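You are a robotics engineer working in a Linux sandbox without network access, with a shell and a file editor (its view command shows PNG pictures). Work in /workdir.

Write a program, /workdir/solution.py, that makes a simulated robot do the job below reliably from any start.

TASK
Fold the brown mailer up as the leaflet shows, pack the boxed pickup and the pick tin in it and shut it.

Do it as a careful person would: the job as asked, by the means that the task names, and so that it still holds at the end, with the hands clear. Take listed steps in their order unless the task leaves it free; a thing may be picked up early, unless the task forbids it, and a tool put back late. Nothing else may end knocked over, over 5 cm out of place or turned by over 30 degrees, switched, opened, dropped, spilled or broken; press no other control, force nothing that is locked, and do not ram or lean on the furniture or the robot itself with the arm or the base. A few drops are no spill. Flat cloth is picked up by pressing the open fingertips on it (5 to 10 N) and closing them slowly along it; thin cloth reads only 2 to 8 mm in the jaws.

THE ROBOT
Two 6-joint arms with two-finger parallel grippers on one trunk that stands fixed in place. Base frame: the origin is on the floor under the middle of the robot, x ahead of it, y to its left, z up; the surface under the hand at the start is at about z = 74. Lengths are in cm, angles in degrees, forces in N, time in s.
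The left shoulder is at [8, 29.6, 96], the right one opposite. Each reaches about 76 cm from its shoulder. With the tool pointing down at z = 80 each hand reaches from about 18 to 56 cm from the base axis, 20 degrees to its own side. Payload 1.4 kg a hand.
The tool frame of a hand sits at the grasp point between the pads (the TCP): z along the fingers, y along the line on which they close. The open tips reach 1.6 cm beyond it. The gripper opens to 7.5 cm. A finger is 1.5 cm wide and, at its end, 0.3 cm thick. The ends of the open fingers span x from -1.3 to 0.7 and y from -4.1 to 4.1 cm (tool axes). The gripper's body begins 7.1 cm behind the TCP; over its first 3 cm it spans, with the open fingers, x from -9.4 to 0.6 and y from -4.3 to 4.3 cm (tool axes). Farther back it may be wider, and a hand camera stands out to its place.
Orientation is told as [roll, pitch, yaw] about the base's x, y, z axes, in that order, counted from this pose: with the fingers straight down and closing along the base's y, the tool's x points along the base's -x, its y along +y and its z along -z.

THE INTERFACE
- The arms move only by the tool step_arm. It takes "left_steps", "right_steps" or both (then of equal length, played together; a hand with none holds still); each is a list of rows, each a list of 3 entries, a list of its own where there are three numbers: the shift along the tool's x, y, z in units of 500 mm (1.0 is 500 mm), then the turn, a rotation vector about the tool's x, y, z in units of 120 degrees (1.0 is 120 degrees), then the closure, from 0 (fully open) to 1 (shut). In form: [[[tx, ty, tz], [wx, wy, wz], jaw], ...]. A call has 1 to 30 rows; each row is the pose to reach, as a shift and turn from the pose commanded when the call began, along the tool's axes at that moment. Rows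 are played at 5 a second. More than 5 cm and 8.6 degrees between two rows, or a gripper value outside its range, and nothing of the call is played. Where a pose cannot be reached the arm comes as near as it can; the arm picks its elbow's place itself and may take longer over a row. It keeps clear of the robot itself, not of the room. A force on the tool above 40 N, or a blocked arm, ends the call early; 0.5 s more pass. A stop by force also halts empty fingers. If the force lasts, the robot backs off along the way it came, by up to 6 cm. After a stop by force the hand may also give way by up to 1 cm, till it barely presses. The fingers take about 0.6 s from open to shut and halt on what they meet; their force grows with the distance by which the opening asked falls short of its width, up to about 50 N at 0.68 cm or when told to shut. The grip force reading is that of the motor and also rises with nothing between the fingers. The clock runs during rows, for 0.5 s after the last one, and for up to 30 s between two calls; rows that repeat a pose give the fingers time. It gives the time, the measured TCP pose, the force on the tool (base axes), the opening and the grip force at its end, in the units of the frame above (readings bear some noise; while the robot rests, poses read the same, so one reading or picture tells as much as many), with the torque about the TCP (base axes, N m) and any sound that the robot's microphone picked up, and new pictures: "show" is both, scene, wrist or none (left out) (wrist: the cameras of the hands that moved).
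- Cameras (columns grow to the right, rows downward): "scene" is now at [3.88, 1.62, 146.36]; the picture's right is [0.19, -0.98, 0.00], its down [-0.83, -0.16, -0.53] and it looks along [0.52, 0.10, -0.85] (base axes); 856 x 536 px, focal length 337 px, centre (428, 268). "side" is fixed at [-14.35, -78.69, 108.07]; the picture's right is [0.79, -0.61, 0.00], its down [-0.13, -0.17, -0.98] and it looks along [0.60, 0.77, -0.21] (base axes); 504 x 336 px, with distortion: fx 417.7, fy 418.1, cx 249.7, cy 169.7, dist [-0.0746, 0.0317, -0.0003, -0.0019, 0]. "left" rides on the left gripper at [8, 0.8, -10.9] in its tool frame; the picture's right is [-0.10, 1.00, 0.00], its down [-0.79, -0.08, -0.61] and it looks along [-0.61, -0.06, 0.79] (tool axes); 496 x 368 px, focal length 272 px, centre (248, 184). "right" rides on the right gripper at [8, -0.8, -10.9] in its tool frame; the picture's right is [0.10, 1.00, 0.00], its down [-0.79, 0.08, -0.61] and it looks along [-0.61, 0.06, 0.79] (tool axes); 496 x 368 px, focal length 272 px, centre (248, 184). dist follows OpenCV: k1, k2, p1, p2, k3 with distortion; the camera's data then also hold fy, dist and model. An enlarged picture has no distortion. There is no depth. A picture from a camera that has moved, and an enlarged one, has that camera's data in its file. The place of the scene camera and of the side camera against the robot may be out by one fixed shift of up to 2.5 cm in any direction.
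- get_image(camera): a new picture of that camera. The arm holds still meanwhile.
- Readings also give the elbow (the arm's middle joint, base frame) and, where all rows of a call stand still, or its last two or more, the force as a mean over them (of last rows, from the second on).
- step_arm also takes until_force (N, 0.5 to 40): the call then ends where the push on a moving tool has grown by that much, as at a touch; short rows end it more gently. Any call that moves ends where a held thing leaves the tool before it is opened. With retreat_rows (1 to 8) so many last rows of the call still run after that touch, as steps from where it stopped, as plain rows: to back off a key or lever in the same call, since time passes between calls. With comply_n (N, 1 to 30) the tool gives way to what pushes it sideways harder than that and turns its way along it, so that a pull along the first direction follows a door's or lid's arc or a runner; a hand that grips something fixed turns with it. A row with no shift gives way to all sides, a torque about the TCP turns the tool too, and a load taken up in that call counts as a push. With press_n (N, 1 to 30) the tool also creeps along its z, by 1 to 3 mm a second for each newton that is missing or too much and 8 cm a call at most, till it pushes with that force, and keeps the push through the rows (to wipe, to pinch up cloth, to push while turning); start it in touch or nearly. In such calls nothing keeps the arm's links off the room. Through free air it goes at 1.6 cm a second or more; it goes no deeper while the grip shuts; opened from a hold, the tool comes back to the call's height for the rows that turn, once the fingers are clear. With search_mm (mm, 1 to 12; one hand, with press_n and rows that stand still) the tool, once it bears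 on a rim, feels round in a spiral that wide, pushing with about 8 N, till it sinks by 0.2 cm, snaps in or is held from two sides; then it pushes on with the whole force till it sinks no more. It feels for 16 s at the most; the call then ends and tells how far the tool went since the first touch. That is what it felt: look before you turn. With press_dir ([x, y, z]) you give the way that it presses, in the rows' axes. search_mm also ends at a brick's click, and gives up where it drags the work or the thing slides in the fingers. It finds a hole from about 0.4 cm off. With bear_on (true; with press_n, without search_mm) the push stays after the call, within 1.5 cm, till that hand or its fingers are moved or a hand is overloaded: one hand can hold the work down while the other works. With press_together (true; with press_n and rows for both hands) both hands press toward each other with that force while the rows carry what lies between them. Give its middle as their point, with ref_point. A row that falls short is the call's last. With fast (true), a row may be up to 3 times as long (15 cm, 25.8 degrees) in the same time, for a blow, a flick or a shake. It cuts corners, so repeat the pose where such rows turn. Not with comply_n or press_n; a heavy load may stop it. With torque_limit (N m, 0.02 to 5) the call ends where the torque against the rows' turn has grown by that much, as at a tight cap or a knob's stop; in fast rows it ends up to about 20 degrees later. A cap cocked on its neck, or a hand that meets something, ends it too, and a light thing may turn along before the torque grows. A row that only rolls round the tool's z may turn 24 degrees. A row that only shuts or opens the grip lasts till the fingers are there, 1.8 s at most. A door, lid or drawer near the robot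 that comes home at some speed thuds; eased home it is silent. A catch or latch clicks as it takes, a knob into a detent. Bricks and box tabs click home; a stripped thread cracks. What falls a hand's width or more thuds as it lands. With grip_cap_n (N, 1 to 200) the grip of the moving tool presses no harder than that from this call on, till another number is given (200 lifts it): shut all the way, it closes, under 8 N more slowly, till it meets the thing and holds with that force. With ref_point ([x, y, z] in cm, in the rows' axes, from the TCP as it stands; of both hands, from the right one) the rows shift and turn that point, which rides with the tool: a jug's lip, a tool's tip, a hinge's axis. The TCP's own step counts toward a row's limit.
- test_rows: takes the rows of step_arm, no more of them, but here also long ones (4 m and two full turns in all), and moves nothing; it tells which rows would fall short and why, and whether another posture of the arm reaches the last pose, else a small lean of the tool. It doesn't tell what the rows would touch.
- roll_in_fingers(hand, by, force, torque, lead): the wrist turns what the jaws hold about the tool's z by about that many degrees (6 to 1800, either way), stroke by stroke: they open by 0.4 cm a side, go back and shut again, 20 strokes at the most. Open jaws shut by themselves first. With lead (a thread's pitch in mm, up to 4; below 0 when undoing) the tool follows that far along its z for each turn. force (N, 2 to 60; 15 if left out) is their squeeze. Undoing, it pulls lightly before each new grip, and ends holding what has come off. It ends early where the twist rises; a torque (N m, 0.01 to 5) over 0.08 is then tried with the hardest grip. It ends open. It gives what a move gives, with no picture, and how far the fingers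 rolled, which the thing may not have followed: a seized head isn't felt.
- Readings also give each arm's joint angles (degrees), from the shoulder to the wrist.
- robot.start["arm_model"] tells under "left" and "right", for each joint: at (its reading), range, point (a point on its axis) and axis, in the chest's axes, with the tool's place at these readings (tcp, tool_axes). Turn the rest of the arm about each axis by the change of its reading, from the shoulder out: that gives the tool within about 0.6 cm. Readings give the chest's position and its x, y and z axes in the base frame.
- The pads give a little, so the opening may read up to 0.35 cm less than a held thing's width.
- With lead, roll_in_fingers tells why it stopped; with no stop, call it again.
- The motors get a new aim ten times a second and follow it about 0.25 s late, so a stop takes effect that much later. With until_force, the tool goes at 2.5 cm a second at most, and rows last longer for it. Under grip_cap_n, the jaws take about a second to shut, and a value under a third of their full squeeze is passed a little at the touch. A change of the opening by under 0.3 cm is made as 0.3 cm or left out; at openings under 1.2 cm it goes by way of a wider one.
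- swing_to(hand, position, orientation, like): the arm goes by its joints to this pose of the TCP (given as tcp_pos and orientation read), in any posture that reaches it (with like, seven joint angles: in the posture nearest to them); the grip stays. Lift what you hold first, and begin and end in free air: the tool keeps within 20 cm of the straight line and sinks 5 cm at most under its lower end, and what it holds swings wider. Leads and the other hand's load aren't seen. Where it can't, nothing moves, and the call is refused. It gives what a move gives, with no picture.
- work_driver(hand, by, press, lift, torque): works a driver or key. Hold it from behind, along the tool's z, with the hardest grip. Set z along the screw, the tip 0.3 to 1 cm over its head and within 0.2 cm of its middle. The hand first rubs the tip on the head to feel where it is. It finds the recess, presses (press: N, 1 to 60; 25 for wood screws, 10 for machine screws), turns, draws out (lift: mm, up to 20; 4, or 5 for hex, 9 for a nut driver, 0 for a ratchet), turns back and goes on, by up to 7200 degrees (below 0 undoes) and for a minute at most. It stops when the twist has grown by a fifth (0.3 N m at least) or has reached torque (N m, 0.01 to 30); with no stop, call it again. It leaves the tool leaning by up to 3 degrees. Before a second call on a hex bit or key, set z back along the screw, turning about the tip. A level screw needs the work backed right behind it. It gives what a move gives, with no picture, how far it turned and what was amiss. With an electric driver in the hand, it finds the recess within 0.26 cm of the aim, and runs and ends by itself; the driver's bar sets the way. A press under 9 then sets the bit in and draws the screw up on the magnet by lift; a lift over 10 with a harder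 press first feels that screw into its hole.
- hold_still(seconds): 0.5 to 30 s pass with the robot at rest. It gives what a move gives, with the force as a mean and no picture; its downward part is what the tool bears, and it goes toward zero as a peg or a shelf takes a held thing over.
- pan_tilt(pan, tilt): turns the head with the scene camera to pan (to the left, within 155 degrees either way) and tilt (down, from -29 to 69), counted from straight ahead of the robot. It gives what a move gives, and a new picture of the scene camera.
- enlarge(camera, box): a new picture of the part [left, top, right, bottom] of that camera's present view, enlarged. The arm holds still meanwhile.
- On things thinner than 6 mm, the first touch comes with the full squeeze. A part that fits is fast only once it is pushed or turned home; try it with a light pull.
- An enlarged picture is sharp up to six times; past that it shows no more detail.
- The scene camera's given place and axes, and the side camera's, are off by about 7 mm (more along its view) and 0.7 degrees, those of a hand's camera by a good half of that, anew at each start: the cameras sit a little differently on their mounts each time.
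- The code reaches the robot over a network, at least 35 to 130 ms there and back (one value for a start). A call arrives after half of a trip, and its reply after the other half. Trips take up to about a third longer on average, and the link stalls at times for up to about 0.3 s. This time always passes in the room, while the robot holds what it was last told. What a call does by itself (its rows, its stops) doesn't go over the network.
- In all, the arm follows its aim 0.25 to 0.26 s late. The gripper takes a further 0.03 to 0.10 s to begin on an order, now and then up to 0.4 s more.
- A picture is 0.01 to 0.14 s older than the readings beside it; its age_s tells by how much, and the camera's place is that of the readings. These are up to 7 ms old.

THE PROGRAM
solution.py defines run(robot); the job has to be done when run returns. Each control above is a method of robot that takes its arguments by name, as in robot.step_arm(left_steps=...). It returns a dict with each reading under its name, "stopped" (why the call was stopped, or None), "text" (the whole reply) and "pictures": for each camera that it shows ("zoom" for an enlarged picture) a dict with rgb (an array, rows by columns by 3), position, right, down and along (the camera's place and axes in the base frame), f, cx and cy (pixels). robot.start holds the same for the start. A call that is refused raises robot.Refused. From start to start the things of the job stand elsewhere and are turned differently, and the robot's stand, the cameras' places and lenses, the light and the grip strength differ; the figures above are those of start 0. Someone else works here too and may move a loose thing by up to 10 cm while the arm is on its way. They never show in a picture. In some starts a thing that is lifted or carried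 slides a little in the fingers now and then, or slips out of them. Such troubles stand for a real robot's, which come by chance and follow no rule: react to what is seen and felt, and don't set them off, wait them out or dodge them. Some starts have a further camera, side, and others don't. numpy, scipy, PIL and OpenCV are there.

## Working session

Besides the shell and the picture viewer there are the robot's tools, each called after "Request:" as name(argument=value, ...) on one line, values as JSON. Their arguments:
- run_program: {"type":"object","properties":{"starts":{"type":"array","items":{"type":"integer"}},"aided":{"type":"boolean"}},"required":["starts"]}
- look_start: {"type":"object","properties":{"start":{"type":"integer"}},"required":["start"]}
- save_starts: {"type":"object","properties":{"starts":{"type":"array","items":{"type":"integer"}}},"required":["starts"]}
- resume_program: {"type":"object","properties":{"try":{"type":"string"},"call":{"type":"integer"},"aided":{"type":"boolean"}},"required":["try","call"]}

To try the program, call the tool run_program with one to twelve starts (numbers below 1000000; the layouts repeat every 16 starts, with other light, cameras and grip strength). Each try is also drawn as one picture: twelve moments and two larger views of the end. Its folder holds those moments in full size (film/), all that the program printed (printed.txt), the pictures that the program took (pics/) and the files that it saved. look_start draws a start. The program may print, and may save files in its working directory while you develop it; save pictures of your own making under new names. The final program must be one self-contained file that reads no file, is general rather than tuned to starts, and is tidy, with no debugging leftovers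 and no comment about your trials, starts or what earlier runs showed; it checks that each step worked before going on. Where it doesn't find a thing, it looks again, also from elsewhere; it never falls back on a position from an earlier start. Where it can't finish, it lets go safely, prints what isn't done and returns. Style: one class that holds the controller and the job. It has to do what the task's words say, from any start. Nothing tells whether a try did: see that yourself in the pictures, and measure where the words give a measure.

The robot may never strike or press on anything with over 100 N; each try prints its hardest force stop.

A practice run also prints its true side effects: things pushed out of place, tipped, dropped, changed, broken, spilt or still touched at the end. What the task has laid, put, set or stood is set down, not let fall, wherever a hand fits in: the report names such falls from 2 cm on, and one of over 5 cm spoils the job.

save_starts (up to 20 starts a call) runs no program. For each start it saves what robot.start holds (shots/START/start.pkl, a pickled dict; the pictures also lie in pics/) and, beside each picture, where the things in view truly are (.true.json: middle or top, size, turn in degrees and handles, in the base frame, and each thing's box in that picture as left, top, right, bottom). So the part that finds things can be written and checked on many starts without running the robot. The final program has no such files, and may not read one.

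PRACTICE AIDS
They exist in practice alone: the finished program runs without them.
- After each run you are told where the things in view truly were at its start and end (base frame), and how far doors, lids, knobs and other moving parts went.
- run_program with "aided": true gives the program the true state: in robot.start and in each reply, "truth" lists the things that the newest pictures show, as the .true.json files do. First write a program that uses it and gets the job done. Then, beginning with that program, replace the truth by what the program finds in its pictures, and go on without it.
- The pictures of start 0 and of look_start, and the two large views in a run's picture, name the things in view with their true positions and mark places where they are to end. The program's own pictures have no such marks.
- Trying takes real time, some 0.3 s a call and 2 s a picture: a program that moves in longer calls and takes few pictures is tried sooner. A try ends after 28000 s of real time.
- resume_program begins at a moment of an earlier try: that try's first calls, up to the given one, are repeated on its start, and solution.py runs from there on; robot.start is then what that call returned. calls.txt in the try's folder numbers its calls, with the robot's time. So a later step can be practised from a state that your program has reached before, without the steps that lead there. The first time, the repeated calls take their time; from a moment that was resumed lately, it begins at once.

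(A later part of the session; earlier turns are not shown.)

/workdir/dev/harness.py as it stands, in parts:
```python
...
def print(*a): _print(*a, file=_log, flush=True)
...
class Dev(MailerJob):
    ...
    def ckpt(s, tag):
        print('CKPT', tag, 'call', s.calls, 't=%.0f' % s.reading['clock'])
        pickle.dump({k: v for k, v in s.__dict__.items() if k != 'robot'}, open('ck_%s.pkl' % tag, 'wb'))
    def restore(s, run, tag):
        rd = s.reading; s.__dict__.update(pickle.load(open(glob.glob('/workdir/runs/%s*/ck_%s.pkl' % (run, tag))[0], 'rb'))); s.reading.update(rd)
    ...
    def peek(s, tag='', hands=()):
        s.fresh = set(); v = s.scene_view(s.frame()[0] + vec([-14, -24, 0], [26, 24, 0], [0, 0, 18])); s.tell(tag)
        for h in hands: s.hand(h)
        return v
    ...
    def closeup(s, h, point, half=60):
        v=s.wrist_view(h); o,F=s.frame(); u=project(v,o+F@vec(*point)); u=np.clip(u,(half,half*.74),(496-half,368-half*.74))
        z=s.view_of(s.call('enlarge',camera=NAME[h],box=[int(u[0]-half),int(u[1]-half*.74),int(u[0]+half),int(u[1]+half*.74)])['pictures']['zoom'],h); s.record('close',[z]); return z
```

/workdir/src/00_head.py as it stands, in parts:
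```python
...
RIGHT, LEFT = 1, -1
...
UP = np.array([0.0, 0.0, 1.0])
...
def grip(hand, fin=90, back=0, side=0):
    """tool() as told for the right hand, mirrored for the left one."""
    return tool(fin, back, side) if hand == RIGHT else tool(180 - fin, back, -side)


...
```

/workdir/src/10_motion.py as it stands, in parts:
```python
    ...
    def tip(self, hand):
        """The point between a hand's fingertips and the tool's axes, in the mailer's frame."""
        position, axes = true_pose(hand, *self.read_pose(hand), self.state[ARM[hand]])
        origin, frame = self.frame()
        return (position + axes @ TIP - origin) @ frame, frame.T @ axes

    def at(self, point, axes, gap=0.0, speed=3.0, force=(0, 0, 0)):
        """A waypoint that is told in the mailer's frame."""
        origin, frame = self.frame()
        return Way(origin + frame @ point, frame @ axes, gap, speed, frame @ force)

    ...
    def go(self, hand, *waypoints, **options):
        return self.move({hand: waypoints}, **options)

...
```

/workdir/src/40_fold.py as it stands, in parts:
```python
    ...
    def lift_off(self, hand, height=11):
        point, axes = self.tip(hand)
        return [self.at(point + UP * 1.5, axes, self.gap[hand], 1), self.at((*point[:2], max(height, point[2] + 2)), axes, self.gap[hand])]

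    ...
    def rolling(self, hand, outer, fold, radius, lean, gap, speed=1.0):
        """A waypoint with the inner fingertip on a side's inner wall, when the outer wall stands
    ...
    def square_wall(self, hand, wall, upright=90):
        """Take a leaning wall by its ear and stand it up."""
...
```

View /tmp/a.png

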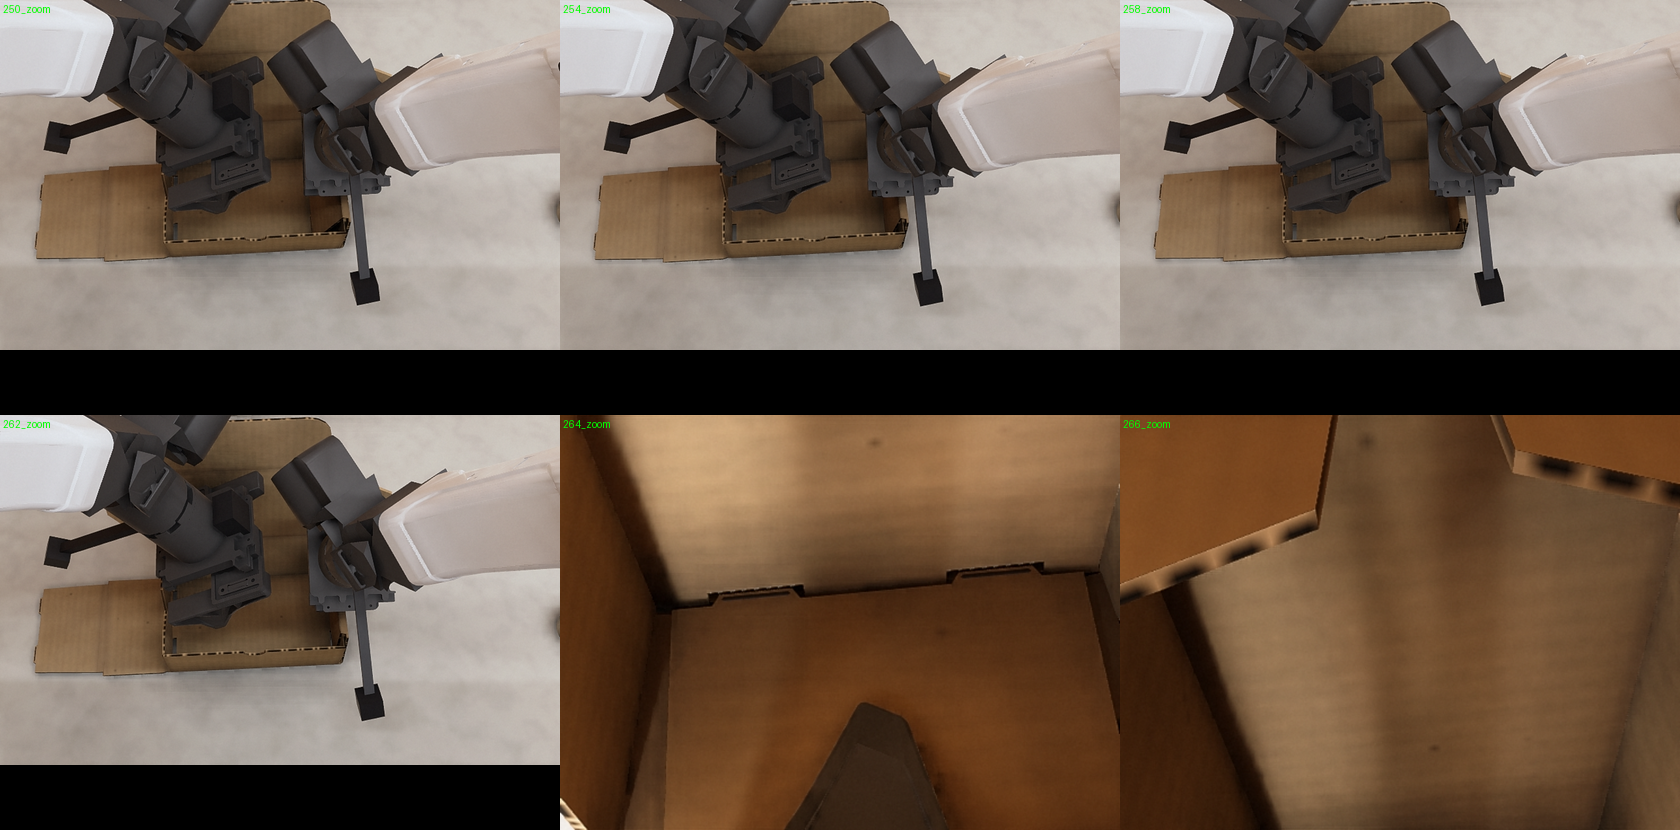

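```bash
cd /workdir; ls runs/049_start13/pics | grep png | tr '\n' ' '; python3 - <<'E'
import glob,pickle,cv2,numpy as np
ims=[cv2.imdecode(pickle.load(open(f,'rb'))['views'][0]['rgb'],1)[...,::-1] for f in sorted(glob.glob('/workdir/runs/049_start13/rec_*.pkl'))]
print([i.shape for i in ims])
ims=[cv2.resize(i,(560,415),interpolation=cv2.INTER_CUBIC) for i in ims]
cv2.imwrite('/tmp/a.png',np.vstack([np.hstack(ims[:3]),np.hstack(ims[3:6])]))
E
```

```text
246_zoom.png 250_zoom.png 251_left.png 252_zoom.png 254_zoom.png 255_left.png 256_zoom.png 258_zoom.png 259_left.png 260_zoom.png 262_zoom.png 263_left.png 264_zoom.png 265_left.png 266_zoom.png 267_right.png 268_zoom.png [(368, 496, 3), (368, 496, 3), (368, 496, 3), (368, 496, 3), (368, 496, 3), (368, 496, 3)]
```

View /tmp/a.png

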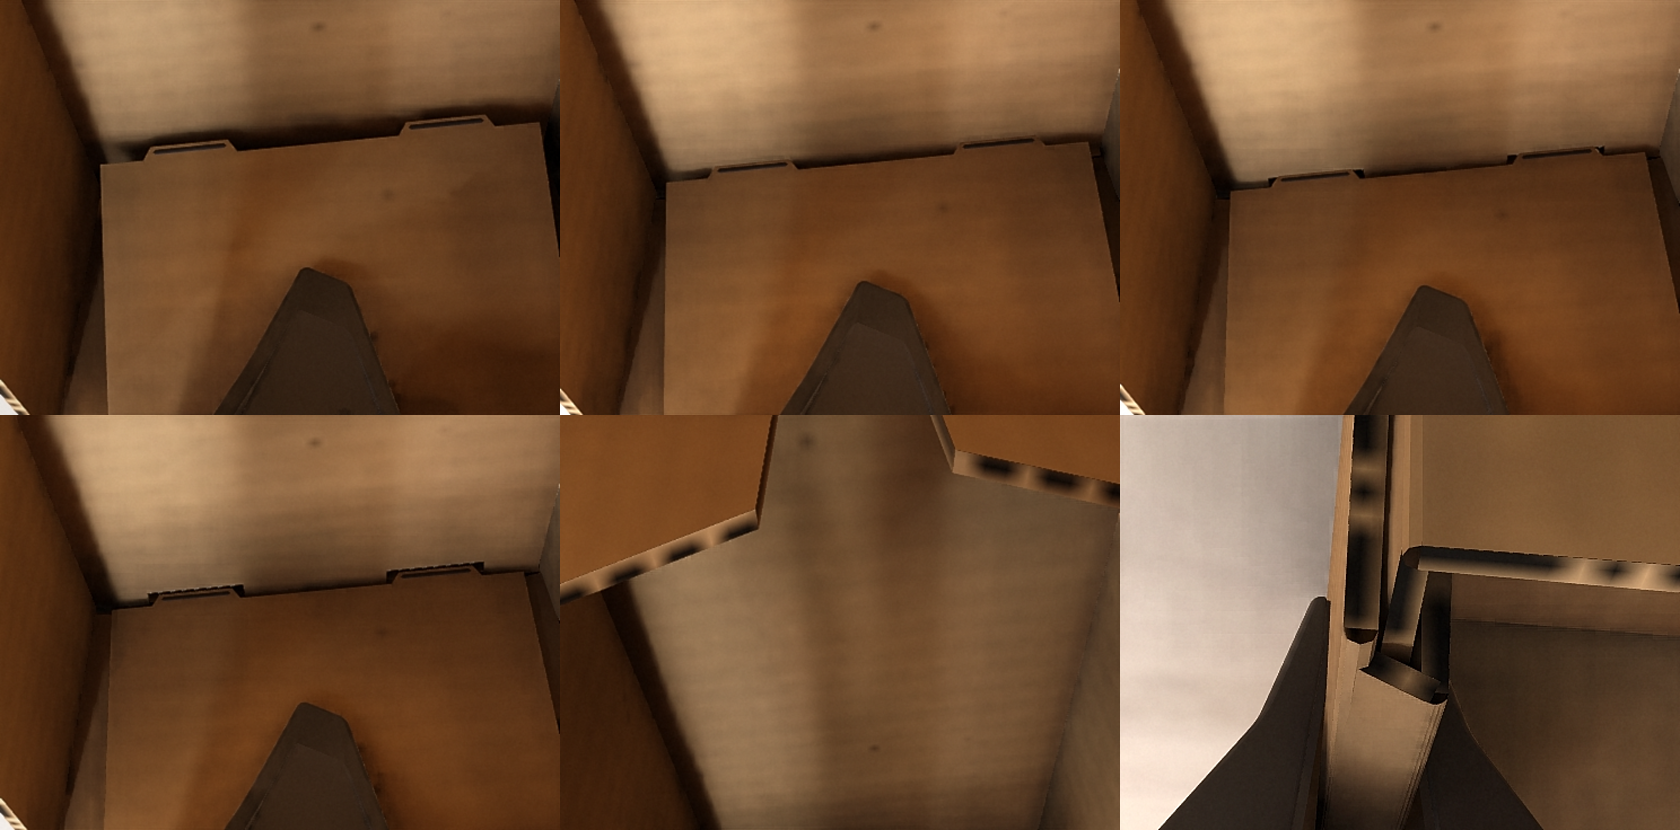

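```bash
cd /workdir
cat > dev/e28.py <<'E'
def run(robot):
    d=Dev(robot); d.restore('048','curl'); h=RIGHT
    path=[d.rolling(h,*p) for p in ((90,165,3.7,0,None),(90,180,3.4,0,None))]
    w=path[-1]._replace(gap=0); d.go(h,*path); d.go(h,w,w,grip_cap_n=8); d.peek('pinch',(h,))
    d.go(-h,*d.lift_off(-h,9))
    for wall in ('front','back'): d.square_wall(-h,wall,95); d.peek(wall,(h,))
    d.go(h,w,w,grip_cap_n=20); d.peek('pinch',(h,))
    d.go(h,w._replace(force=-15*UP,speed=.3)); d.peek('down',(h,))
    d.go(h,w._replace(gap=3),w._replace(gap=3)); d.peek('open')
E
dev/mk e28
```

```text
(no output)
```

Request:
resume_program(try="049_start13", call=196, aided=true)

```text
start 13: the program ran to its end; ended at 407 s after 20 calls; force stops 0; side effects: spares box right side is still touched; spares box right inner is still touched; picture: runs/050_start13/film.png
truly, at the start (base frame, cm): brown mailer middle [35.2, -3.3, 74.1], turned -79.0 degrees; boxed pickup middle [46.8, 24.4, 75.3], turned -12.0 degrees; brown mailer inside top [35.6, -3.2, 74.3], turned -79.0 degrees; pick tin middle [36.5, -35.6, 74.8], turned 139.0 degrees; brown mailer left outer wall middle [32.9, 9.3, 74.1], turned to -0.0 degrees (shut 90.0, open 0.0); brown mailer left wall top middle [32.2, 13.0, 74.1], turned to 0.0 degrees (shut 90.0, open 0.0); brown mailer left front ear middle [24.3, 6.4, 74.1], turned to -0.0 degrees (shut 90.0, open 0.0); brown mailer left inner wall middle [31.5, 16.6, 74.1], turned to 0.0 degrees (shut 90.0, open 0.0); brown mailer left back ear middle [41.9, 9.6, 74.1], turned to 0.0 degrees (shut 90.0, open 0.0); brown mailer front wall middle [26.3, -5.0, 74.1], turned to 0.0 degrees (shut 90.0, open 0.0); brown mailer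 back wall middle [44.2, -1.6, 74.1], turned to -0.0 degrees (shut 90.0, open 0.0); brown mailer right wall top middle [38.3, -19.6, 74.1], turned to 0.0 degrees (shut 90.0, open 0.0); brown mailer right inner wall middle [38.9, -23.3, 74.1], turned to 0.0 degrees (shut 90.0, open 0.0); brown mailer right front ear middle [28.5, -16.3, 74.1], turned to -0.0 degrees (shut 90.0, open 0.0); brown mailer right outer wall middle [37.6, -15.9, 74.1], turned to -0.0 degrees (shut 90.0, open 0.0); brown mailer left lid wing middle [51.0, 10.6, 74.1], turned to 0.0 degrees (shut 90.0, open 0.0)
truly, at the end (base frame, cm): brown mailer middle [37.2, -0.6, 74.2], turned -85.0 degrees; boxed pickup middle [40.0, 43.9, 75.3], turned -11.0 degrees; brown mailer inside top [37.6, -0.6, 74.4], turned -85.0 degrees; pick tin middle [36.5, -35.6, 74.8], turned 139.0 degrees; brown mailer right inner wall middle [37.8, -8.0, 78.5], turned to 100.3 degrees (shut 90.0, open 0.0); brown mailer right outer wall middle [38.0, -10.0, 77.7], turned to 88.4 degrees (shut 90.0, open 0.0); brown mailer right front ear middle [34.5, -9.9, 77.9], turned to 89.2 degrees (shut 90.0, open 0.0); brown mailer right wall top middle [38.0, -9.8, 81.4], turned to 54.3 degrees (shut 90.0, open 0.0); brown mailer left lid wing middle [44.2, 10.9, 86.2], turned to -0.9 degrees (shut 90.0, open 0.0); brown mailer left back ear middle [39.9, 8.9, 77.7], turned to 85.5 degrees (shut 90.0, open 0.0); brown mailer front wall middle [31.1, -1.1, 77.6], turned to 83.2 degrees (shut 90.0, open 0.0); brown mailer back wall middle [43.2, 0.0, 77.6], turned to 83.2 degrees (shut 90.0, open 0.0); brown mailer left front ear middle [32.8, 8.0, 77.7], turned to 90.3 degrees (shut 90.0, open 0.0); brown mailer lid middle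 [45.1, 0.2, 86.3], turned to -9.0 degrees (shut 90.0, open 0.0); brown mailer right lid wing middle [45.7, -10.5, 86.5], turned to 8.9 degrees (shut 90.0, open 0.0); brown mailer left outer wall middle [36.0, 12.1, 74.2], turned to 0.3 degrees (shut 90.0, open 0.0)
truly, parts that move: brown mailer left outer wall turns from 90 (shut) to 0 (open) degrees: -0 at the start, -0 to 0.3 on the way, 0.3 at the end; brown mailer left wall top turns from 90 (shut) to 0 (open) degrees: 0 at the start, 0 to 0.2 on the way, 0.2 at the end; brown mailer left front ear turns from 90 (shut) to 0 (open) degrees: -0 at the start, -0 to 90.5 on the way, 90.3 at the end; brown mailer left inner wall turns from 90 (shut) to 0 (open) degrees: 0 at the start, 0 to 0.2 on the way, 0.2 at the end; brown mailer left back ear turns from 90 (shut) to 0 (open) degrees: 0 at the start, 0 to 90.2 on the way, 85.5 at the end; brown mailer front wall turns from 90 (shut) to 0 (open) degrees: 0 at the start, 0 to 91.2 on the way, 83.2 at the end; brown mailer back wall turns from 90 (shut) to 0 (open) degrees: -0 at the start, -0 to 91.1 on the way, 83.2 at the end; brown mailer right wall top turns from 90 (shut) to 0 (open) degrees: 0 at the start, 0 to 72.1 on the way, 54.3 at the end
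```

```bash
cd /workdir; dev/l
```

```text
== runs/050_start13
pinch      t=380 [37.7, 0.4, 74.1] -87.0 0 front=80 back=81 lid=5 Rfe=90 Rbe?=89 Rw=13 Ro=90 Rt=66 Ri=105 Lfe=90 Lbe=86 Lw=-1
     right tip [ 8.79 -0.09  3.86] lag [-0.18  0.42  0.18] rot [ 1.2  0.5 -0.2] F [-0.8  2.1  2.9] w 1.47
front      t=392 [37.6, 0.5, 74.1] -87.0 0 front=91 back=82 lid=5 Rfe=90 Rbe?=89 Rw=13 Ro=90 Rt=63 Ri=117 Lfe=90 Lbe=86 Lw=-1
     right tip [ 8.87 -0.31  3.81] lag [-0.1   0.2   0.16] rot [ 0.3  0.1 -0.2] F [ 1.  -2.2  4.5] w 0.83
back       t=402 [37.2, 0.5, 74.1] -85.0 0 front=91 back=91 lid=-10 tuck=-1 Rfe=90 Rbe?=89 Rw=8 Ro=90 Rt=62 Ri=118 Lfe=90 Lbe=86 Lw=-1
     right tip [ 8.93 -0.33  3.84] lag [-0.04  0.18  0.18] rot [ 0.2 -0.3  0.8] F [ 0.3 -0.3  3.7] w 0.83
pinch      t=403 [37.2, 0.5, 74.1] -85.0 0 front=91 back=91 lid=-10 tuck=-1 Rfe=90 Rbe?=89 Rw=8 Ro=90 Rt=62 Ri=118 Lfe=90 Lbe=86 Lw=-1
     right tip [ 8.93 -0.33  3.84] lag [-0.04  0.18  0.18] rot [ 0.2 -0.3  0.8] F [ 0.4 -0.2  3.3] w 0.83
down       t=405 [37.2, 0.5, 74.1] -85.0 0 front=91 back=91 lid=-10 tuck=-1 Rfe=90 Rbe?=89 Rw=9 Ro=90 Rt=62 Ri=118 Lfe=90 Lbe=86 Lw=-1
     right tip [ 9.04 -0.53  3.64] lag [-0.91  2.24  1.27] rot [5.  1.6 0.4] F [ 2.1 -0.4 19.3] w 0.83
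open       t=407 [37.2, -0.6, 74.2] -85.0 0 front=83 back=83 lid=-9 tuck?=-1 Rfe=89 Rbe?=89 Rw=9 Ro=88 Rt=54 Ri=100 Lfe=90 Lbe=86 Lw=-1
```

```bash
cd /workdir
cat > dev/e29.py <<'E'
def run(robot):
    d=Dev(robot); d.restore('048','curl'); h=RIGHT
    P=lambda z,gap,F=0,sp=.6,y=3,b=50:d.at((h*(9.5-max(gap,1)/2),y,z),grip(h,90,b,0),gap,sp,-F*UP)
    d.go(h,P(3.8,2.6,0,1.5)); d.peek('turned',(h,))
    d.go(h,P(3.3,1.6)); d.peek('1.6',(h,))
    for z in (2.7,2.2,1.7,1.2):
        d.go(h,P(z,1.6,4)); d.peek('z%.1f'%z,(h,))
    z=d.tip(h)[0][2]
    d.go(h,P(z,1.6,18)); d.peek('press',(h,))
    for c in (8,16,30):
        d.go(h,P(z,0,18),P(z,0,18),grip_cap_n=c); d.peek('cap%d'%c,(h,))
    d.go(h,P(z,0,0)); d.go(h,P(z,3),P(z+1,3)); d.peek('open',(h,))
E
dev/mk e29
```

```text
(no output)
```

Request:
resume_program(try="049_start13", call=196, aided=true)

```text
start 13: the program ran to its end; ended at 385 s after 13 calls; force stops 1, the hardest at 50 N; side effects: spares box is still touched; spares box right side is still touched; spares box right inner is still touched; spares box right roll is still touched; picture: runs/051_start13/film.png
truly, at the start (base frame, cm): brown mailer middle [35.2, -3.3, 74.1], turned -79.0 degrees; boxed pickup middle [46.8, 24.4, 75.3], turned -12.0 degrees; brown mailer inside top [35.6, -3.2, 74.3], turned -79.0 degrees; pick tin middle [36.5, -35.6, 74.8], turned 139.0 degrees; brown mailer left outer wall middle [32.9, 9.3, 74.1], turned to -0.0 degrees (shut 90.0, open 0.0); brown mailer left wall top middle [32.2, 13.0, 74.1], turned to 0.0 degrees (shut 90.0, open 0.0); brown mailer left front ear middle [24.3, 6.4, 74.1], turned to -0.0 degrees (shut 90.0, open 0.0); brown mailer left inner wall middle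 [31.5, 16.6, 74.1], turned to 0.0 degrees (shut 90.0, open 0.0); brown mailer left back ear middle [41.9, 9.6, 74.1], turned to 0.0 degrees (shut 90.0, open 0.0); brown mailer front wall middle [26.3, -5.0, 74.1], turned to 0.0 degrees (shut 90.0, open 0.0); brown mailer back wall middle [44.2, -1.6, 74.1], turned to -0.0 degrees (shut 90.0, open 0.0); brown mailer right wall top middle [38.3, -19.6, 74.1], turned to 0.0 degrees (shut 90.0, open 0.0); brown mailer right inner wall middle [38.9, -23.3, 74.1], turned to 0.0 degrees (shut 90.0, open 0.0); brown mailer right front ear middle [28.5, -16.3, 74.1], turned to -0.0 degrees (shut 90.0, open 0.0); brown mailer right outer wall middle [37.6, -15.9, 74.1], turned to -0.0 degrees (shut 90.0, open 0.0); brown mailer left lid wing middle [51.0, 10.6, 74.1], turned to 0.0 degrees (shut 90.0, open 0.0)
truly, at the end (base frame, cm): brown mailer middle [38.2, 0.4, 74.1], turned -85.0 degrees; brown mailer inside top [38.6, 0.4, 74.3], turned -85.0 degrees; pick tin middle [36.5, -35.6, 74.8], turned 139.0 degrees; brown mailer right inner wall middle [38.9, -7.8, 77.9], turned to 103.7 degrees (shut 90.0, open 0.0); brown mailer right outer wall middle [39.0, -8.9, 77.6], turned to 90.6 degrees (shut 90.0, open 0.0); brown mailer right front ear middle [35.3, -8.7, 77.8], turned to 92.5 degrees (shut 90.0, open 0.0); brown mailer left front ear middle [33.9, 9.0, 77.8], turned to 90.5 degrees (shut 90.0, open 0.0); brown mailer left back ear middle [41.1, 9.8, 77.8], turned to 85.5 degrees (shut 90.0, open 0.0); brown mailer front wall middle [32.1, -0.1, 77.5], turned to 81.3 degrees (shut 90.0, open 0.0); brown mailer back wall middle [44.4, 0.9, 77.6], turned to 81.6 degrees (shut 90.0, open 0.0); brown mailer left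 outer wall middle [37.2, 13.2, 74.2], turned to 0.0 degrees (shut 90.0, open 0.0); brown mailer right lid wing middle [45.4, -9.8, 86.5], turned to 13.1 degrees (shut 90.0, open 0.0); brown mailer left wall top middle [36.9, 16.9, 74.2], turned to 0.2 degrees (shut 90.0, open 0.0); brown mailer lid middle [45.2, 1.0, 86.5], turned to 5.1 degrees (shut 90.0, open 0.0); brown mailer left lid wing middle [44.4, 11.7, 86.4], turned to -0.9 degrees (shut 90.0, open 0.0); brown mailer left inner wall middle [36.6, 20.6, 74.2], turned to 0.2 degrees (shut 90.0, open 0.0)
truly, parts that move: brown mailer left outer wall turns from 90 (shut) to 0 (open) degrees: -0 at the start, -0 to -0 on the way, 0 at the end; brown mailer left wall top turns from 90 (shut) to 0 (open) degrees: 0 at the start, 0 to 0.2 on the way, 0.2 at the end; brown mailer left front ear turns from 90 (shut) to 0 (open) degrees: -0 at the start, -0 to 90.5 on the way, 90.5 at the end; brown mailer left inner wall turns from 90 (shut) to 0 (open) degrees: 0 at the start, 0 to 0.2 on the way, 0.2 at the end; brown mailer left back ear turns from 90 (shut) to 0 (open) degrees: 0 at the start, 0 to 85.6 on the way, 85.5 at the end; brown mailer front wall turns from 90 (shut) to 0 (open) degrees: 0 at the start, 0 to 81.3 on the way, 81.3 at the end; brown mailer back wall turns from 90 (shut) to 0 (open) degrees: -0 at the start, -0 to 81.6 on the way, 81.6 at the end; brown mailer right wall top turns from 90 (shut) to 0 (open) degrees: 0 at the start, 0 to 72.1 on the way, 68.7 at the end
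```

```bash
cd /workdir; dev/l | sed 's/Lfe.*//'
```

```text
== runs/051_start13
turned     t=379 [37.8, 0.4, 74.1] -86.0 0 front=80 back=81 lid=5 Rfe=91 Rbe?=89 Rw=13 Ro=90 Rt=66 Ri=92 
     right tip [8.32 2.63 3.56] lag [ 0.13 -0.38 -0.22] rot [-1.  -0.1 -0. ] F [ 2.5 -3.5  1.5] w 2.62
1.6        t=380 [37.9, 0.4, 74.1] -86.0 0 front=80 back=81 lid=5 Rfe=90 Rbe?=89 Rw=13 Ro=90 Rt=66 Ri=106 
     right tip [8.81 2.87 3.32] lag [ 0.11 -0.13  0.03] rot [-0.3 -0.5 -0.3] F [ 1.7 -2.1  5.7] w 1.6
STOP 201 stopped in row 1 (right hand): the held thing left the tool; the commanded pose is now the
z2.7       t=382 [37.9, 0.4, 74.1] -86.0 0 front=81 back=81 lid=5 Rfe=90 Rbe?=89 Rw=13 Ro=90 Rt=64 Ri=109 
     right tip [8.8  2.85 2.69] lag [-0.3   0.79  0.81] rot [ 2.1  0.9 -0.6] F [-0.2  1.   4.5] w 1.54
z2.2       t=383 [37.9, 0.4, 74.1] -86.0 0 front=81 back=81 lid=5 Rfe=92 Rbe?=89 Rw=13 Ro=90 Rt=64 Ri=108 
     right tip [8.83 2.98 2.56] lag [-0.27  0.92  1.19] rot [ 2.7  0.  -0.6] F [  5. -13.  28.] w 1.6
z1.7       t=384 [37.9, 0.4, 74.1] -86.0 0 front=81 back=82 lid=5 Rfe=92 Rbe?=89 Rw=13 Ro=90 Rt=67 Ri=105 
     right tip [8.98 2.89 2.19] lag [-0.11  0.83  1.31] rot [ 2.6 -0.5 -0.5] F [  3.4 -15.1  34. ] w 1.6
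STOP 208 stopped in row 1 (right hand): the force on the tool passed its limit at 50 N (the reading
abort      t=385 [38.2, 0.4, 74.1] -85.0 0 front=81 back=82 lid=5 Rfe=92 Rbe?=89 Rw=13 Ro=91 Rt=69 Ri=104 
     right tip [8.86 3.56 2.93] lag [-0.25  1.55  2.03] rot [ 4.9 -0.7 -0.5] F [ 2.4 -3.7  8.7] w 1.57
     left tip [-4.17  0.32  0.48] lag [3.29 4.04 2.41] rot [ 9.2 -7.4  1.4] F [-0.1  0.3  2.1] w 0.0
```

```bash
cd /workdir; cat > dev/e29.py <<'E'
def run(robot):
    d=Dev(robot); d.restore('048','curl'); h=RIGHT
    P=lambda z,gap,F=0,sp=.6,y=3,b=50:d.at((h*(9.5-max(gap,1)/2),y,z),grip(h,90,b,0),gap,sp,-F*UP)
    d.go(h,P(3.8,2.6,0,1.5),P(3.3,1.6)); d.go(h,P(3.3,0),P(3.3,0),grip_cap_n=10); d.peek('pinch',(h,))
    for z,F in ((2.7,8),(2.5,14),(2.4,20),(2.3,26)):
        d.go(h,P(z,0,F)); d.peek('z%.1f'%z,(h,))
    d.go(h,P(2.3,0,26),P(2.3,0,26),grip_cap_n=25); d.peek('cap25',(h,))
    d.go(h,P(2.6,0,0)); d.go(h,P(2.6,3),P(3.5,3)); d.peek('open',(h,))
E
dev/mk e29
```

```text
(no output)
```

Request:
resume_program(try="049_start13", call=196, aided=true)

```text
start 13: the program ran to its end; ended at 393 s after 16 calls; force stops 0; side effects: spares box is still touched; spares box right side is still touched; spares box right inner is still touched; picture: runs/052_start13/film.png
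truly, at the start (base frame, cm): brown mailer middle [35.2, -3.3, 74.1], turned -79.0 degrees; boxed pickup middle [46.8, 24.4, 75.3], turned -12.0 degrees; brown mailer inside top [35.6, -3.2, 74.3], turned -79.0 degrees; pick tin middle [36.5, -35.6, 74.8], turned 139.0 degrees; brown mailer left outer wall middle [32.9, 9.3, 74.1], turned to -0.0 degrees (shut 90.0, open 0.0); brown mailer left wall top middle [32.2, 13.0, 74.1], turned to 0.0 degrees (shut 90.0, open 0.0); brown mailer left front ear middle [24.3, 6.4, 74.1], turned to -0.0 degrees (shut 90.0, open 0.0); brown mailer left inner wall middle [31.5, 16.6, 74.1], turned to 0.0 degrees (shut 90.0, open 0.0); brown mailer left back ear middle [41.9, 9.6, 74.1], turned to 0.0 degrees (shut 90.0, open 0.0); brown mailer front wall middle [26.3, -5.0, 74.1], turned to 0.0 degrees (shut 90.0, open 0.0); brown mailer back wall middle [44.2, -1.6, 74.1], turned to -0.0 degrees (shut 90.0, open 0.0); brown mailer right wall top middle [38.3, -19.6, 74.1], turned to 0.0 degrees (shut 90.0, open 0.0); brown mailer right inner wall middle [38.9, -23.3, 74.1], turned to 0.0 degrees (shut 90.0, open 0.0); brown mailer right front ear middle [28.5, -16.3, 74.1], turned to -0.0 degrees (shut 90.0, open 0.0); brown mailer right outer wall middle [37.6, -15.9, 74.1], turned to -0.0 degrees (shut 90.0, open 0.0); brown mailer left lid wing middle [51.0, 10.6, 74.1], turned to 0.0 degrees (shut 90.0, open 0.0)
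truly, at the end (base frame, cm): brown mailer middle [37.9, 0.4, 74.1], turned -86.0 degrees; brown mailer inside top [38.3, 0.4, 74.3], turned -86.0 degrees; pick tin middle [36.5, -35.6, 74.8], turned 139.0 degrees; brown mailer right inner wall middle [38.4, -7.1, 78.3], turned to 98.4 degrees (shut 90.0, open 0.0); brown mailer right outer wall middle [38.5, -9.0, 77.6], turned to 88.7 degrees (shut 90.0, open 0.0); brown mailer right wall top middle [38.5, -8.8, 81.2], turned to 57.7 degrees (shut 90.0, open 0.0); brown mailer left front ear middle [33.6, 9.1, 77.8], turned to 90.5 degrees (shut 90.0, open 0.0); brown mailer right front ear middle [34.9, -8.9, 77.8], turned to 89.2 degrees (shut 90.0, open 0.0); brown mailer left back ear middle [40.8, 9.8, 77.8], turned to 85.5 degrees (shut 90.0, open 0.0); brown mailer front wall middle [31.7, 0.0, 77.5], turned to 81.7 degrees (shut 90.0, open 0.0); brown mailer left outer wall middle [36.9, 13.2, 74.2], turned to 0.0 degrees (shut 90.0, open 0.0); brown mailer back wall middle [44.0, 0.8, 77.6], turned to 82.2 degrees (shut 90.0, open 0.0); brown mailer right lid wing middle [44.9, -9.8, 86.5], turned to 13.1 degrees (shut 90.0, open 0.0); brown mailer left wall top middle [36.7, 16.9, 74.2], turned to 0.2 degrees (shut 90.0, open 0.0); brown mailer lid middle [44.7, 0.9, 86.5], turned to 5.1 degrees (shut 90.0, open 0.0); brown mailer left lid wing middle [44.0, 11.6, 86.5], turned to -0.9 degrees (shut 90.0, open 0.0)
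truly, parts that move: brown mailer left outer wall turns from 90 (shut) to 0 (open) degrees: -0 at the start, -0 to -0 on the way, 0 at the end; brown mailer left wall top turns from 90 (shut) to 0 (open) degrees: 0 at the start, 0 to 0.2 on the way, 0.2 at the end; brown mailer left front ear turns from 90 (shut) to 0 (open) degrees: -0 at the start, -0 to 90.5 on the way, 90.5 at the end; brown mailer left inner wall turns from 90 (shut) to 0 (open) degrees: 0 at the start, 0 to 0 on the way, 0 at the end; brown mailer left back ear turns from 90 (shut) to 0 (open) degrees: 0 at the start, 0 to 85.6 on the way, 85.5 at the end; brown mailer front wall turns from 90 (shut) to 0 (open) degrees: 0 at the start, 0 to 82.2 on the way, 81.7 at the end; brown mailer back wall turns from 90 (shut) to 0 (open) degrees: -0 at the start, -0 to 82.2 on the way, 82.2 at the end; brown mailer right wall top turns from 90 (shut) to 0 (open) degrees: 0 at the start, 0 to 72.1 on the way, 57.7 at the end
```

```bash
cd /workdir; dev/l | sed 's/Lfe.*//'
```

```text
== runs/052_start13
pinch      t=380 [37.9, 0.4, 74.1] -86.0 0 front=80 back=81 lid=5 Rfe=90 Rbe?=89 Rw=13 Ro=90 Rt=65 Ri=111 
     right tip [8.98 2.96 3.3 ] lag [-0.02 -0.04  0.01] rot [-0.2 -0.  -0.1] F [0.1 0.8 1.9] w 1.18
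z2.7       t=382 [37.9, 0.4, 74.1] -86.0 0 front=81 back=82 lid=5 Rfe=90 Rbe?=89 Rw=13 Ro=90 Rt=63 Ri=117 
     right tip [9.11 2.95 2.81] lag [-0.71  1.87  1.7 ] rot [ 5.1  1.7 -0.6] F [ 1.8 -2.5 11.7] w 0.9
z2.5       t=384 [37.9, 0.4, 74.1] -86.0 0 front=81 back=82 lid=5 Rfe=90 Rbe?=89 Rw=13 Ro=90 Rt=65 Ri=115 
     right tip [9.13 2.69 2.39] lag [-1.34  3.12  2.57] rot [ 8.3  2.7 -1. ] F [ 1.9 -3.6 25.4] w 0.9
z2.4       t=385 [37.9, 0.4, 74.1] -86.0 0 front=82 back=82 lid=5 Rfe=90 Rbe?=89 Rw=13 Ro=90 Rt=66 Ri=114 
     right tip [9.47 2.5  1.89] lag [-1.69  4.47  3.16] rot [11.3  3.5 -1.6] F [ 2.9 -7.6 30.7] w 0.9
z2.3       t=387 [37.9, 0.4, 74.1] -86.0 0 front=82 back=82 lid=5 Rfe=90 Rbe?=89 Rw=13 Ro=90 Rt=68 Ri=112 
     right tip [9.61 2.24 1.68] lag [-2.28  5.81  3.92] rot [14.5  4.6 -2. ] F [ 0.3 -1.9 36. ] w 0.9
cap25      t=388 [37.9, 0.4, 74.1] -86.0 0 front=82 back=82 lid=5 Rfe=90 Rbe?=89 Rw=13 Ro=90 Rt=69 Ri=111 
     right tip [9.62 2.25 1.66] lag [-2.27  5.82  3.9 ] rot [14.5  4.6 -2. ] F [ 2.1 -2.7 36.7] w 0.9
open       t=393 [37.9, 0.4, 74.1] -86.0 0 front=82 back=82 lid=5 Rfe=89 Rbe?=89 Rw=13 Ro=89 Rt=58 Ri=98 
     right tip [8.13 3.15 3.38] lag [ 0.13  0.15 -0.12] rot [ 0.1 -0.3  0. ] F [ 0.1 -1.2 -1.6] w 2.98
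```

```bash
cd /workdir; cat > dev/e29.py <<'E'
def run(robot):
    d=Dev(robot); d.restore('048','curl'); h=RIGHT
    P=lambda z,gap,F=0,sp=.6,y=3,b=50:d.at((h*(9.5-max(gap,1)/2),y,z),grip(h,90,b,0),gap,sp,-F*UP)
    d.go(h,P(3.8,2.6,0,1.5),P(3.3,1.6)); d.go(h,P(3.3,0),P(3.3,0),grip_cap_n=12); d.peek('pinch',(h,))
    d.go(-h,*d.lift_off(-h,9))
    for wall in ('front','back'): d.square_wall(-h,wall,93); d.peek(wall,(h,))
    d.go(-h,d.at((-3.5,-1,12),grip(-h,180,30,0),7.5),d.at((-3.5,-1,8.5),grip(-h,180,30,0),7.5)); d.ckpt('clamped')
    d.go(h,P(3.3,0),P(3.3,0),grip_cap_n=4); d.peek('cap4',(h,))
    for z,F in ((2.7,8),(2.5,14),(2.4,20)):
        d.go(h,P(z,0,F)); d.peek('z%.1f'%z,(h,))
    d.closeup(-h,(8.6,-1,1.3),65); d.closeup(-h,(8.6,-1,7),65); d.closeup(h,(8.6,-5,6.5),90)
    d.go(h,P(2.4,1.3,20),P(2.4,1.3,20)); d.peek('gap1.3',(h,)); d.closeup(-h,(8.6,-1,1.3),65)
    d.go(h,P(2.4,0,20),P(2.4,0,20),grip_cap_n=25); d.peek('cap25',(h,)); d.closeup(-h,(8.6,-1,1.3),65)
    d.go(h,P(2.6,0,0)); d.go(h,P(2.6,3),P(3.5,3)); d.peek('open',(h,))
E
dev/mk e29; cat > dev/recs.py <<'E'
import glob,pickle,cv2,sys,numpy as np
run=sorted(glob.glob('/workdir/runs/*'))[-1]
R=[pickle.load(open(f,'rb')) for f in sorted(glob.glob(run+'/rec_*.pkl'))]
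ims=[cv2.resize(cv2.imdecode(r['views'][0]['rgb'],1)[...,::-1],(520,386),interpolation=cv2.INTER_CUBIC) for r in R if r['tag']=='close']
while len(ims)%3: ims.append(ims[0]*0)
cv2.imwrite('/tmp/a.png',np.vstack([np.hstack(ims[i:i+3]) for i in range(0,len(ims),3)]))
E
```

```text
(no output)
```

Request:
resume_program(try="049_start13", call=196, aided=true)

```text
start 13: the program ran to its end; ended at 418 s after 40 calls; force stops 0; side effects: none; picture: runs/053_start13/film.png
truly, at the start (base frame, cm): brown mailer middle [35.2, -3.3, 74.1], turned -79.0 degrees; boxed pickup middle [46.8, 24.4, 75.3], turned -12.0 degrees; brown mailer inside top [35.6, -3.2, 74.3], turned -79.0 degrees; pick tin middle [36.5, -35.6, 74.8], turned 139.0 degrees; brown mailer left outer wall middle [32.9, 9.3, 74.1], turned to -0.0 degrees (shut 90.0, open 0.0); brown mailer left wall top middle [32.2, 13.0, 74.1], turned to 0.0 degrees (shut 90.0, open 0.0); brown mailer left front ear middle [24.3, 6.4, 74.1], turned to -0.0 degrees (shut 90.0, open 0.0); brown mailer left inner wall middle [31.5, 16.6, 74.1], turned to 0.0 degrees (shut 90.0, open 0.0); brown mailer left back ear middle [41.9, 9.6, 74.1], turned to 0.0 degrees (shut 90.0, open 0.0); brown mailer front wall middle [26.3, -5.0, 74.1], turned to 0.0 degrees (shut 90.0, open 0.0); brown mailer back wall middle [44.2, -1.6, 74.1], turned to -0.0 degrees (shut 90.0, open 0.0); brown mailer right wall top middle [38.3, -19.6, 74.1], turned to 0.0 degrees (shut 90.0, open 0.0); brown mailer right inner wall middle [38.9, -23.3, 74.1], turned to 0.0 degrees (shut 90.0, open 0.0); brown mailer right front ear middle [28.5, -16.3, 74.1], turned to -0.0 degrees (shut 90.0, open 0.0); brown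 mailer right outer wall middle [37.6, -15.9, 74.1], turned to -0.0 degrees (shut 90.0, open 0.0); brown mailer left lid wing middle [51.0, 10.6, 74.1], turned to 0.0 degrees (shut 90.0, open 0.0)
truly, at the end (base frame, cm): brown mailer middle [37.9, 0.5, 74.1], turned -86.0 degrees; boxed pickup middle [40.0, 43.9, 75.3], turned -11.0 degrees; brown mailer inside top [38.3, 0.5, 74.3], turned -86.0 degrees; pick tin middle [36.5, -35.6, 74.8], turned 139.0 degrees; brown mailer right inner wall middle [38.6, -8.2, 77.7], turned to 89.1 degrees (shut 90.0, open 0.0); brown mailer right back ear middle [41.7, -8.3, 77.5], turned to 89.5 degrees (shut 90.0, open 0.0); brown mailer right outer wall middle [38.6, -8.9, 77.6], turned to 89.6 degrees (shut 90.0, open 0.0); brown mailer right wall top middle [38.6, -8.5, 81.1], turned to 90.3 degrees (shut 90.0, open 0.0); brown mailer right front ear middle [35.5, -8.8, 77.5], turned to 89.5 degrees (shut 90.0, open 0.0); brown mailer left front ear middle [34.2, 9.2, 77.5], turned to 90.4 degrees (shut 90.0, open 0.0); brown mailer lid middle [43.8, 0.9, 86.5], turned to -2.6 degrees (shut 90.0, open 0.0); brown mailer back wall middle [43.6, 0.9, 77.6], turned to 90.0 degrees (shut 90.0, open 0.0); brown mailer left back ear middle [40.4, 9.9, 77.5], turned to 85.5 degrees (shut 90.0, open 0.0); brown mailer front wall middle [32.3, 0.0, 77.6], turned to 90.2 degrees (shut 90.0, open 0.0); brown mailer right lid wing middle [44.2, -9.8, 86.5], turned to 8.9 degrees (shut 90.0, open 0.0); brown mailer left lid wing middle [43.1, 11.6, 86.5], turned to -0.9 degrees (shut 90.0, open 0.0)
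truly, parts that move: brown mailer left outer wall turns from 90 (shut) to 0 (open) degrees: -0 at the start, -1.1 to 0.7 on the way, 0.1 at the end; brown mailer left wall top turns from 90 (shut) to 0 (open) degrees: 0 at the start, 0 to 0.2 on the way, 0.2 at the end; brown mailer left front ear turns from 90 (shut) to 0 (open) degrees: -0 at the start, -0 to 90.9 on the way, 90.4 at the end; brown mailer left inner wall turns from 90 (shut) to 0 (open) degrees: 0 at the start, 0 to 0 on the way, 0 at the end; brown mailer left back ear turns from 90 (shut) to 0 (open) degrees: 0 at the start, 0 to 90.7 on the way, 85.5 at the end; brown mailer front wall turns from 90 (shut) to 0 (open) degrees: 0 at the start, 0 to 91.3 on the way, 90.2 at the end; brown mailer back wall turns from 90 (shut) to 0 (open) degrees: -0 at the start, -0 to 90.9 on the way, 90 at the end; brown mailer right wall top turns from 90 (shut) to 0 (open) degrees: 0 at the start, 0 to 91.5 on the way, 90.3 at the end
```

```bash
cd /workdir; dev/l | sed 's/Lfe.*//'; python3 dev/recs.py
```

```text
== runs/053_start13
pinch      t=381 [37.8, 0.4, 74.1] -86.0 0 front=80 back=81 lid=5 Rfe=90 Rbe?=89 Rw=13 Ro=90 Rt=64 Ri=112 
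     right tip [9.03 2.96 3.3 ] lag [ 0.03 -0.05  0.  ] rot [-0.4 -0.1 -0.1] F [-1.1 -2.1  3.1] w 1.15
front      t=392 [38.0, 0.5, 74.2] -86.0 0 front=91 back=82 lid=5 Rfe=90 Rbe?=89 Rw=13 Ro=90 Rt=62 Ri=118 
     right tip [9.   2.99 3.31] lag [-0.   -0.01  0.01] rot [-0.1 -0.1 -0. ] F [ 1.  -1.2  0. ] w 0.9
back       t=401 [37.9, 0.5, 74.2] -86.0 0 front=91 back=90 lid=-3 tuck=-1 Rfe=90 Rbe?=89 Rw=8 Ro=90 Rt=62 Ri=118 
     right tip [8.98 3.03 3.31] lag [-0.02  0.03  0.01] rot [-0.1 -0.3  0.4] F [-0.  -0.5 -0.2] w 0.9
CKPT clamped call 211 t=404
cap4       t=406 [38.1, 0.5, 74.2] -86.0 0 front=91 back=90 lid=-3 tuck=-1 Rfe=90 Rbe?=89 Rw=9 Ro=90 Rt=61 Ri=118 
     right tip [9.02 3.07 3.31] lag [0.02 0.06 0.02] rot [-0.2 -0.1  0.1] F [ 0.5 -0.2  0.2] w 0.9
z2.7       t=408 [38.1, 0.5, 74.1] -87.0 0 front=91 back=90 lid=-3 tuck=-1 Rfe=90 Rbe?=89 Rw=9 Ro=90 Rt=63 Ri=117 
     right tip [8.97 2.91 2.67] lag [-0.85  1.83  1.56] rot [ 4.9  1.9 -0.7] F [ 1.7 -1.8 11.6] w 0.9
z2.5       t=409 [38.0, 0.5, 74.2] -86.0 0 front=90 back=90 lid=-3 tuck=-1 Rfe=90 Rbe?=89 Rw=9 Ro=90 Rt=78 Ri=102 
     right tip [9.23 2.85 2.36] lag [-1.25  3.27  2.53] rot [ 8.3  3.2 -1.4] F [-0.9 -0.8 22.1] w 0.93
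SOUND 218 ['heard: click, click']
z2.4       t=411 [38.0, 0.5, 74.2] -86.0 0 front=90 back=90 lid=-3 tuck=-1 Rfe=90 Rbe?=89 Rw=9 Ro=90 Rt=80 Ri=100 
     right tip [9.51 2.46 1.77] lag [-1.66  4.43  3.03] rot [11.1  3.7 -2. ] F [ 0.2 -3.4 24.9] w 0.93
gap1.3     t=412 [38.0, 0.5, 74.3] -86.0 1 front=90 back=90 lid=-3 tuck?=-1 Rfe=90 Rbe=90 Rw=9 Ro=90 Rt=91 Ri=89 
     right tip [9.18 2.44 1.82] lag [-1.84  4.39  3.08] rot [10.7  4.2 -1.7] F [-0.2 -0.1 25.1] w 1.34
cap25      t=414 [37.9, 0.6, 74.2] -86.0 0 front=90 back=90 lid=-3 tuck?=-1 Rfe=90 Rbe=90 Rw=9 Ro=90 Rt=92 Ri=89 
     right tip [9.26 2.38 1.83] lag [-1.91  4.34  3.1 ] rot [10.7  4.3 -1.6] F [-0.5  3.  25.1] w 0.9
open       t=418 [37.9, 0.5, 74.1] -86.0 0 front=90 back=90 lid=-3 tuck?=-1 Rfe=90 Rbe=90 Rw=9 Ro=90 Rt=90 Ri=89 
     right tip [7.96 3.05 3.3 ] lag [-0.04  0.05 -0.2 ] rot [-0.1 -0.1  0.2] F [ 0.4  0.4 -2.2] w 2.98
```

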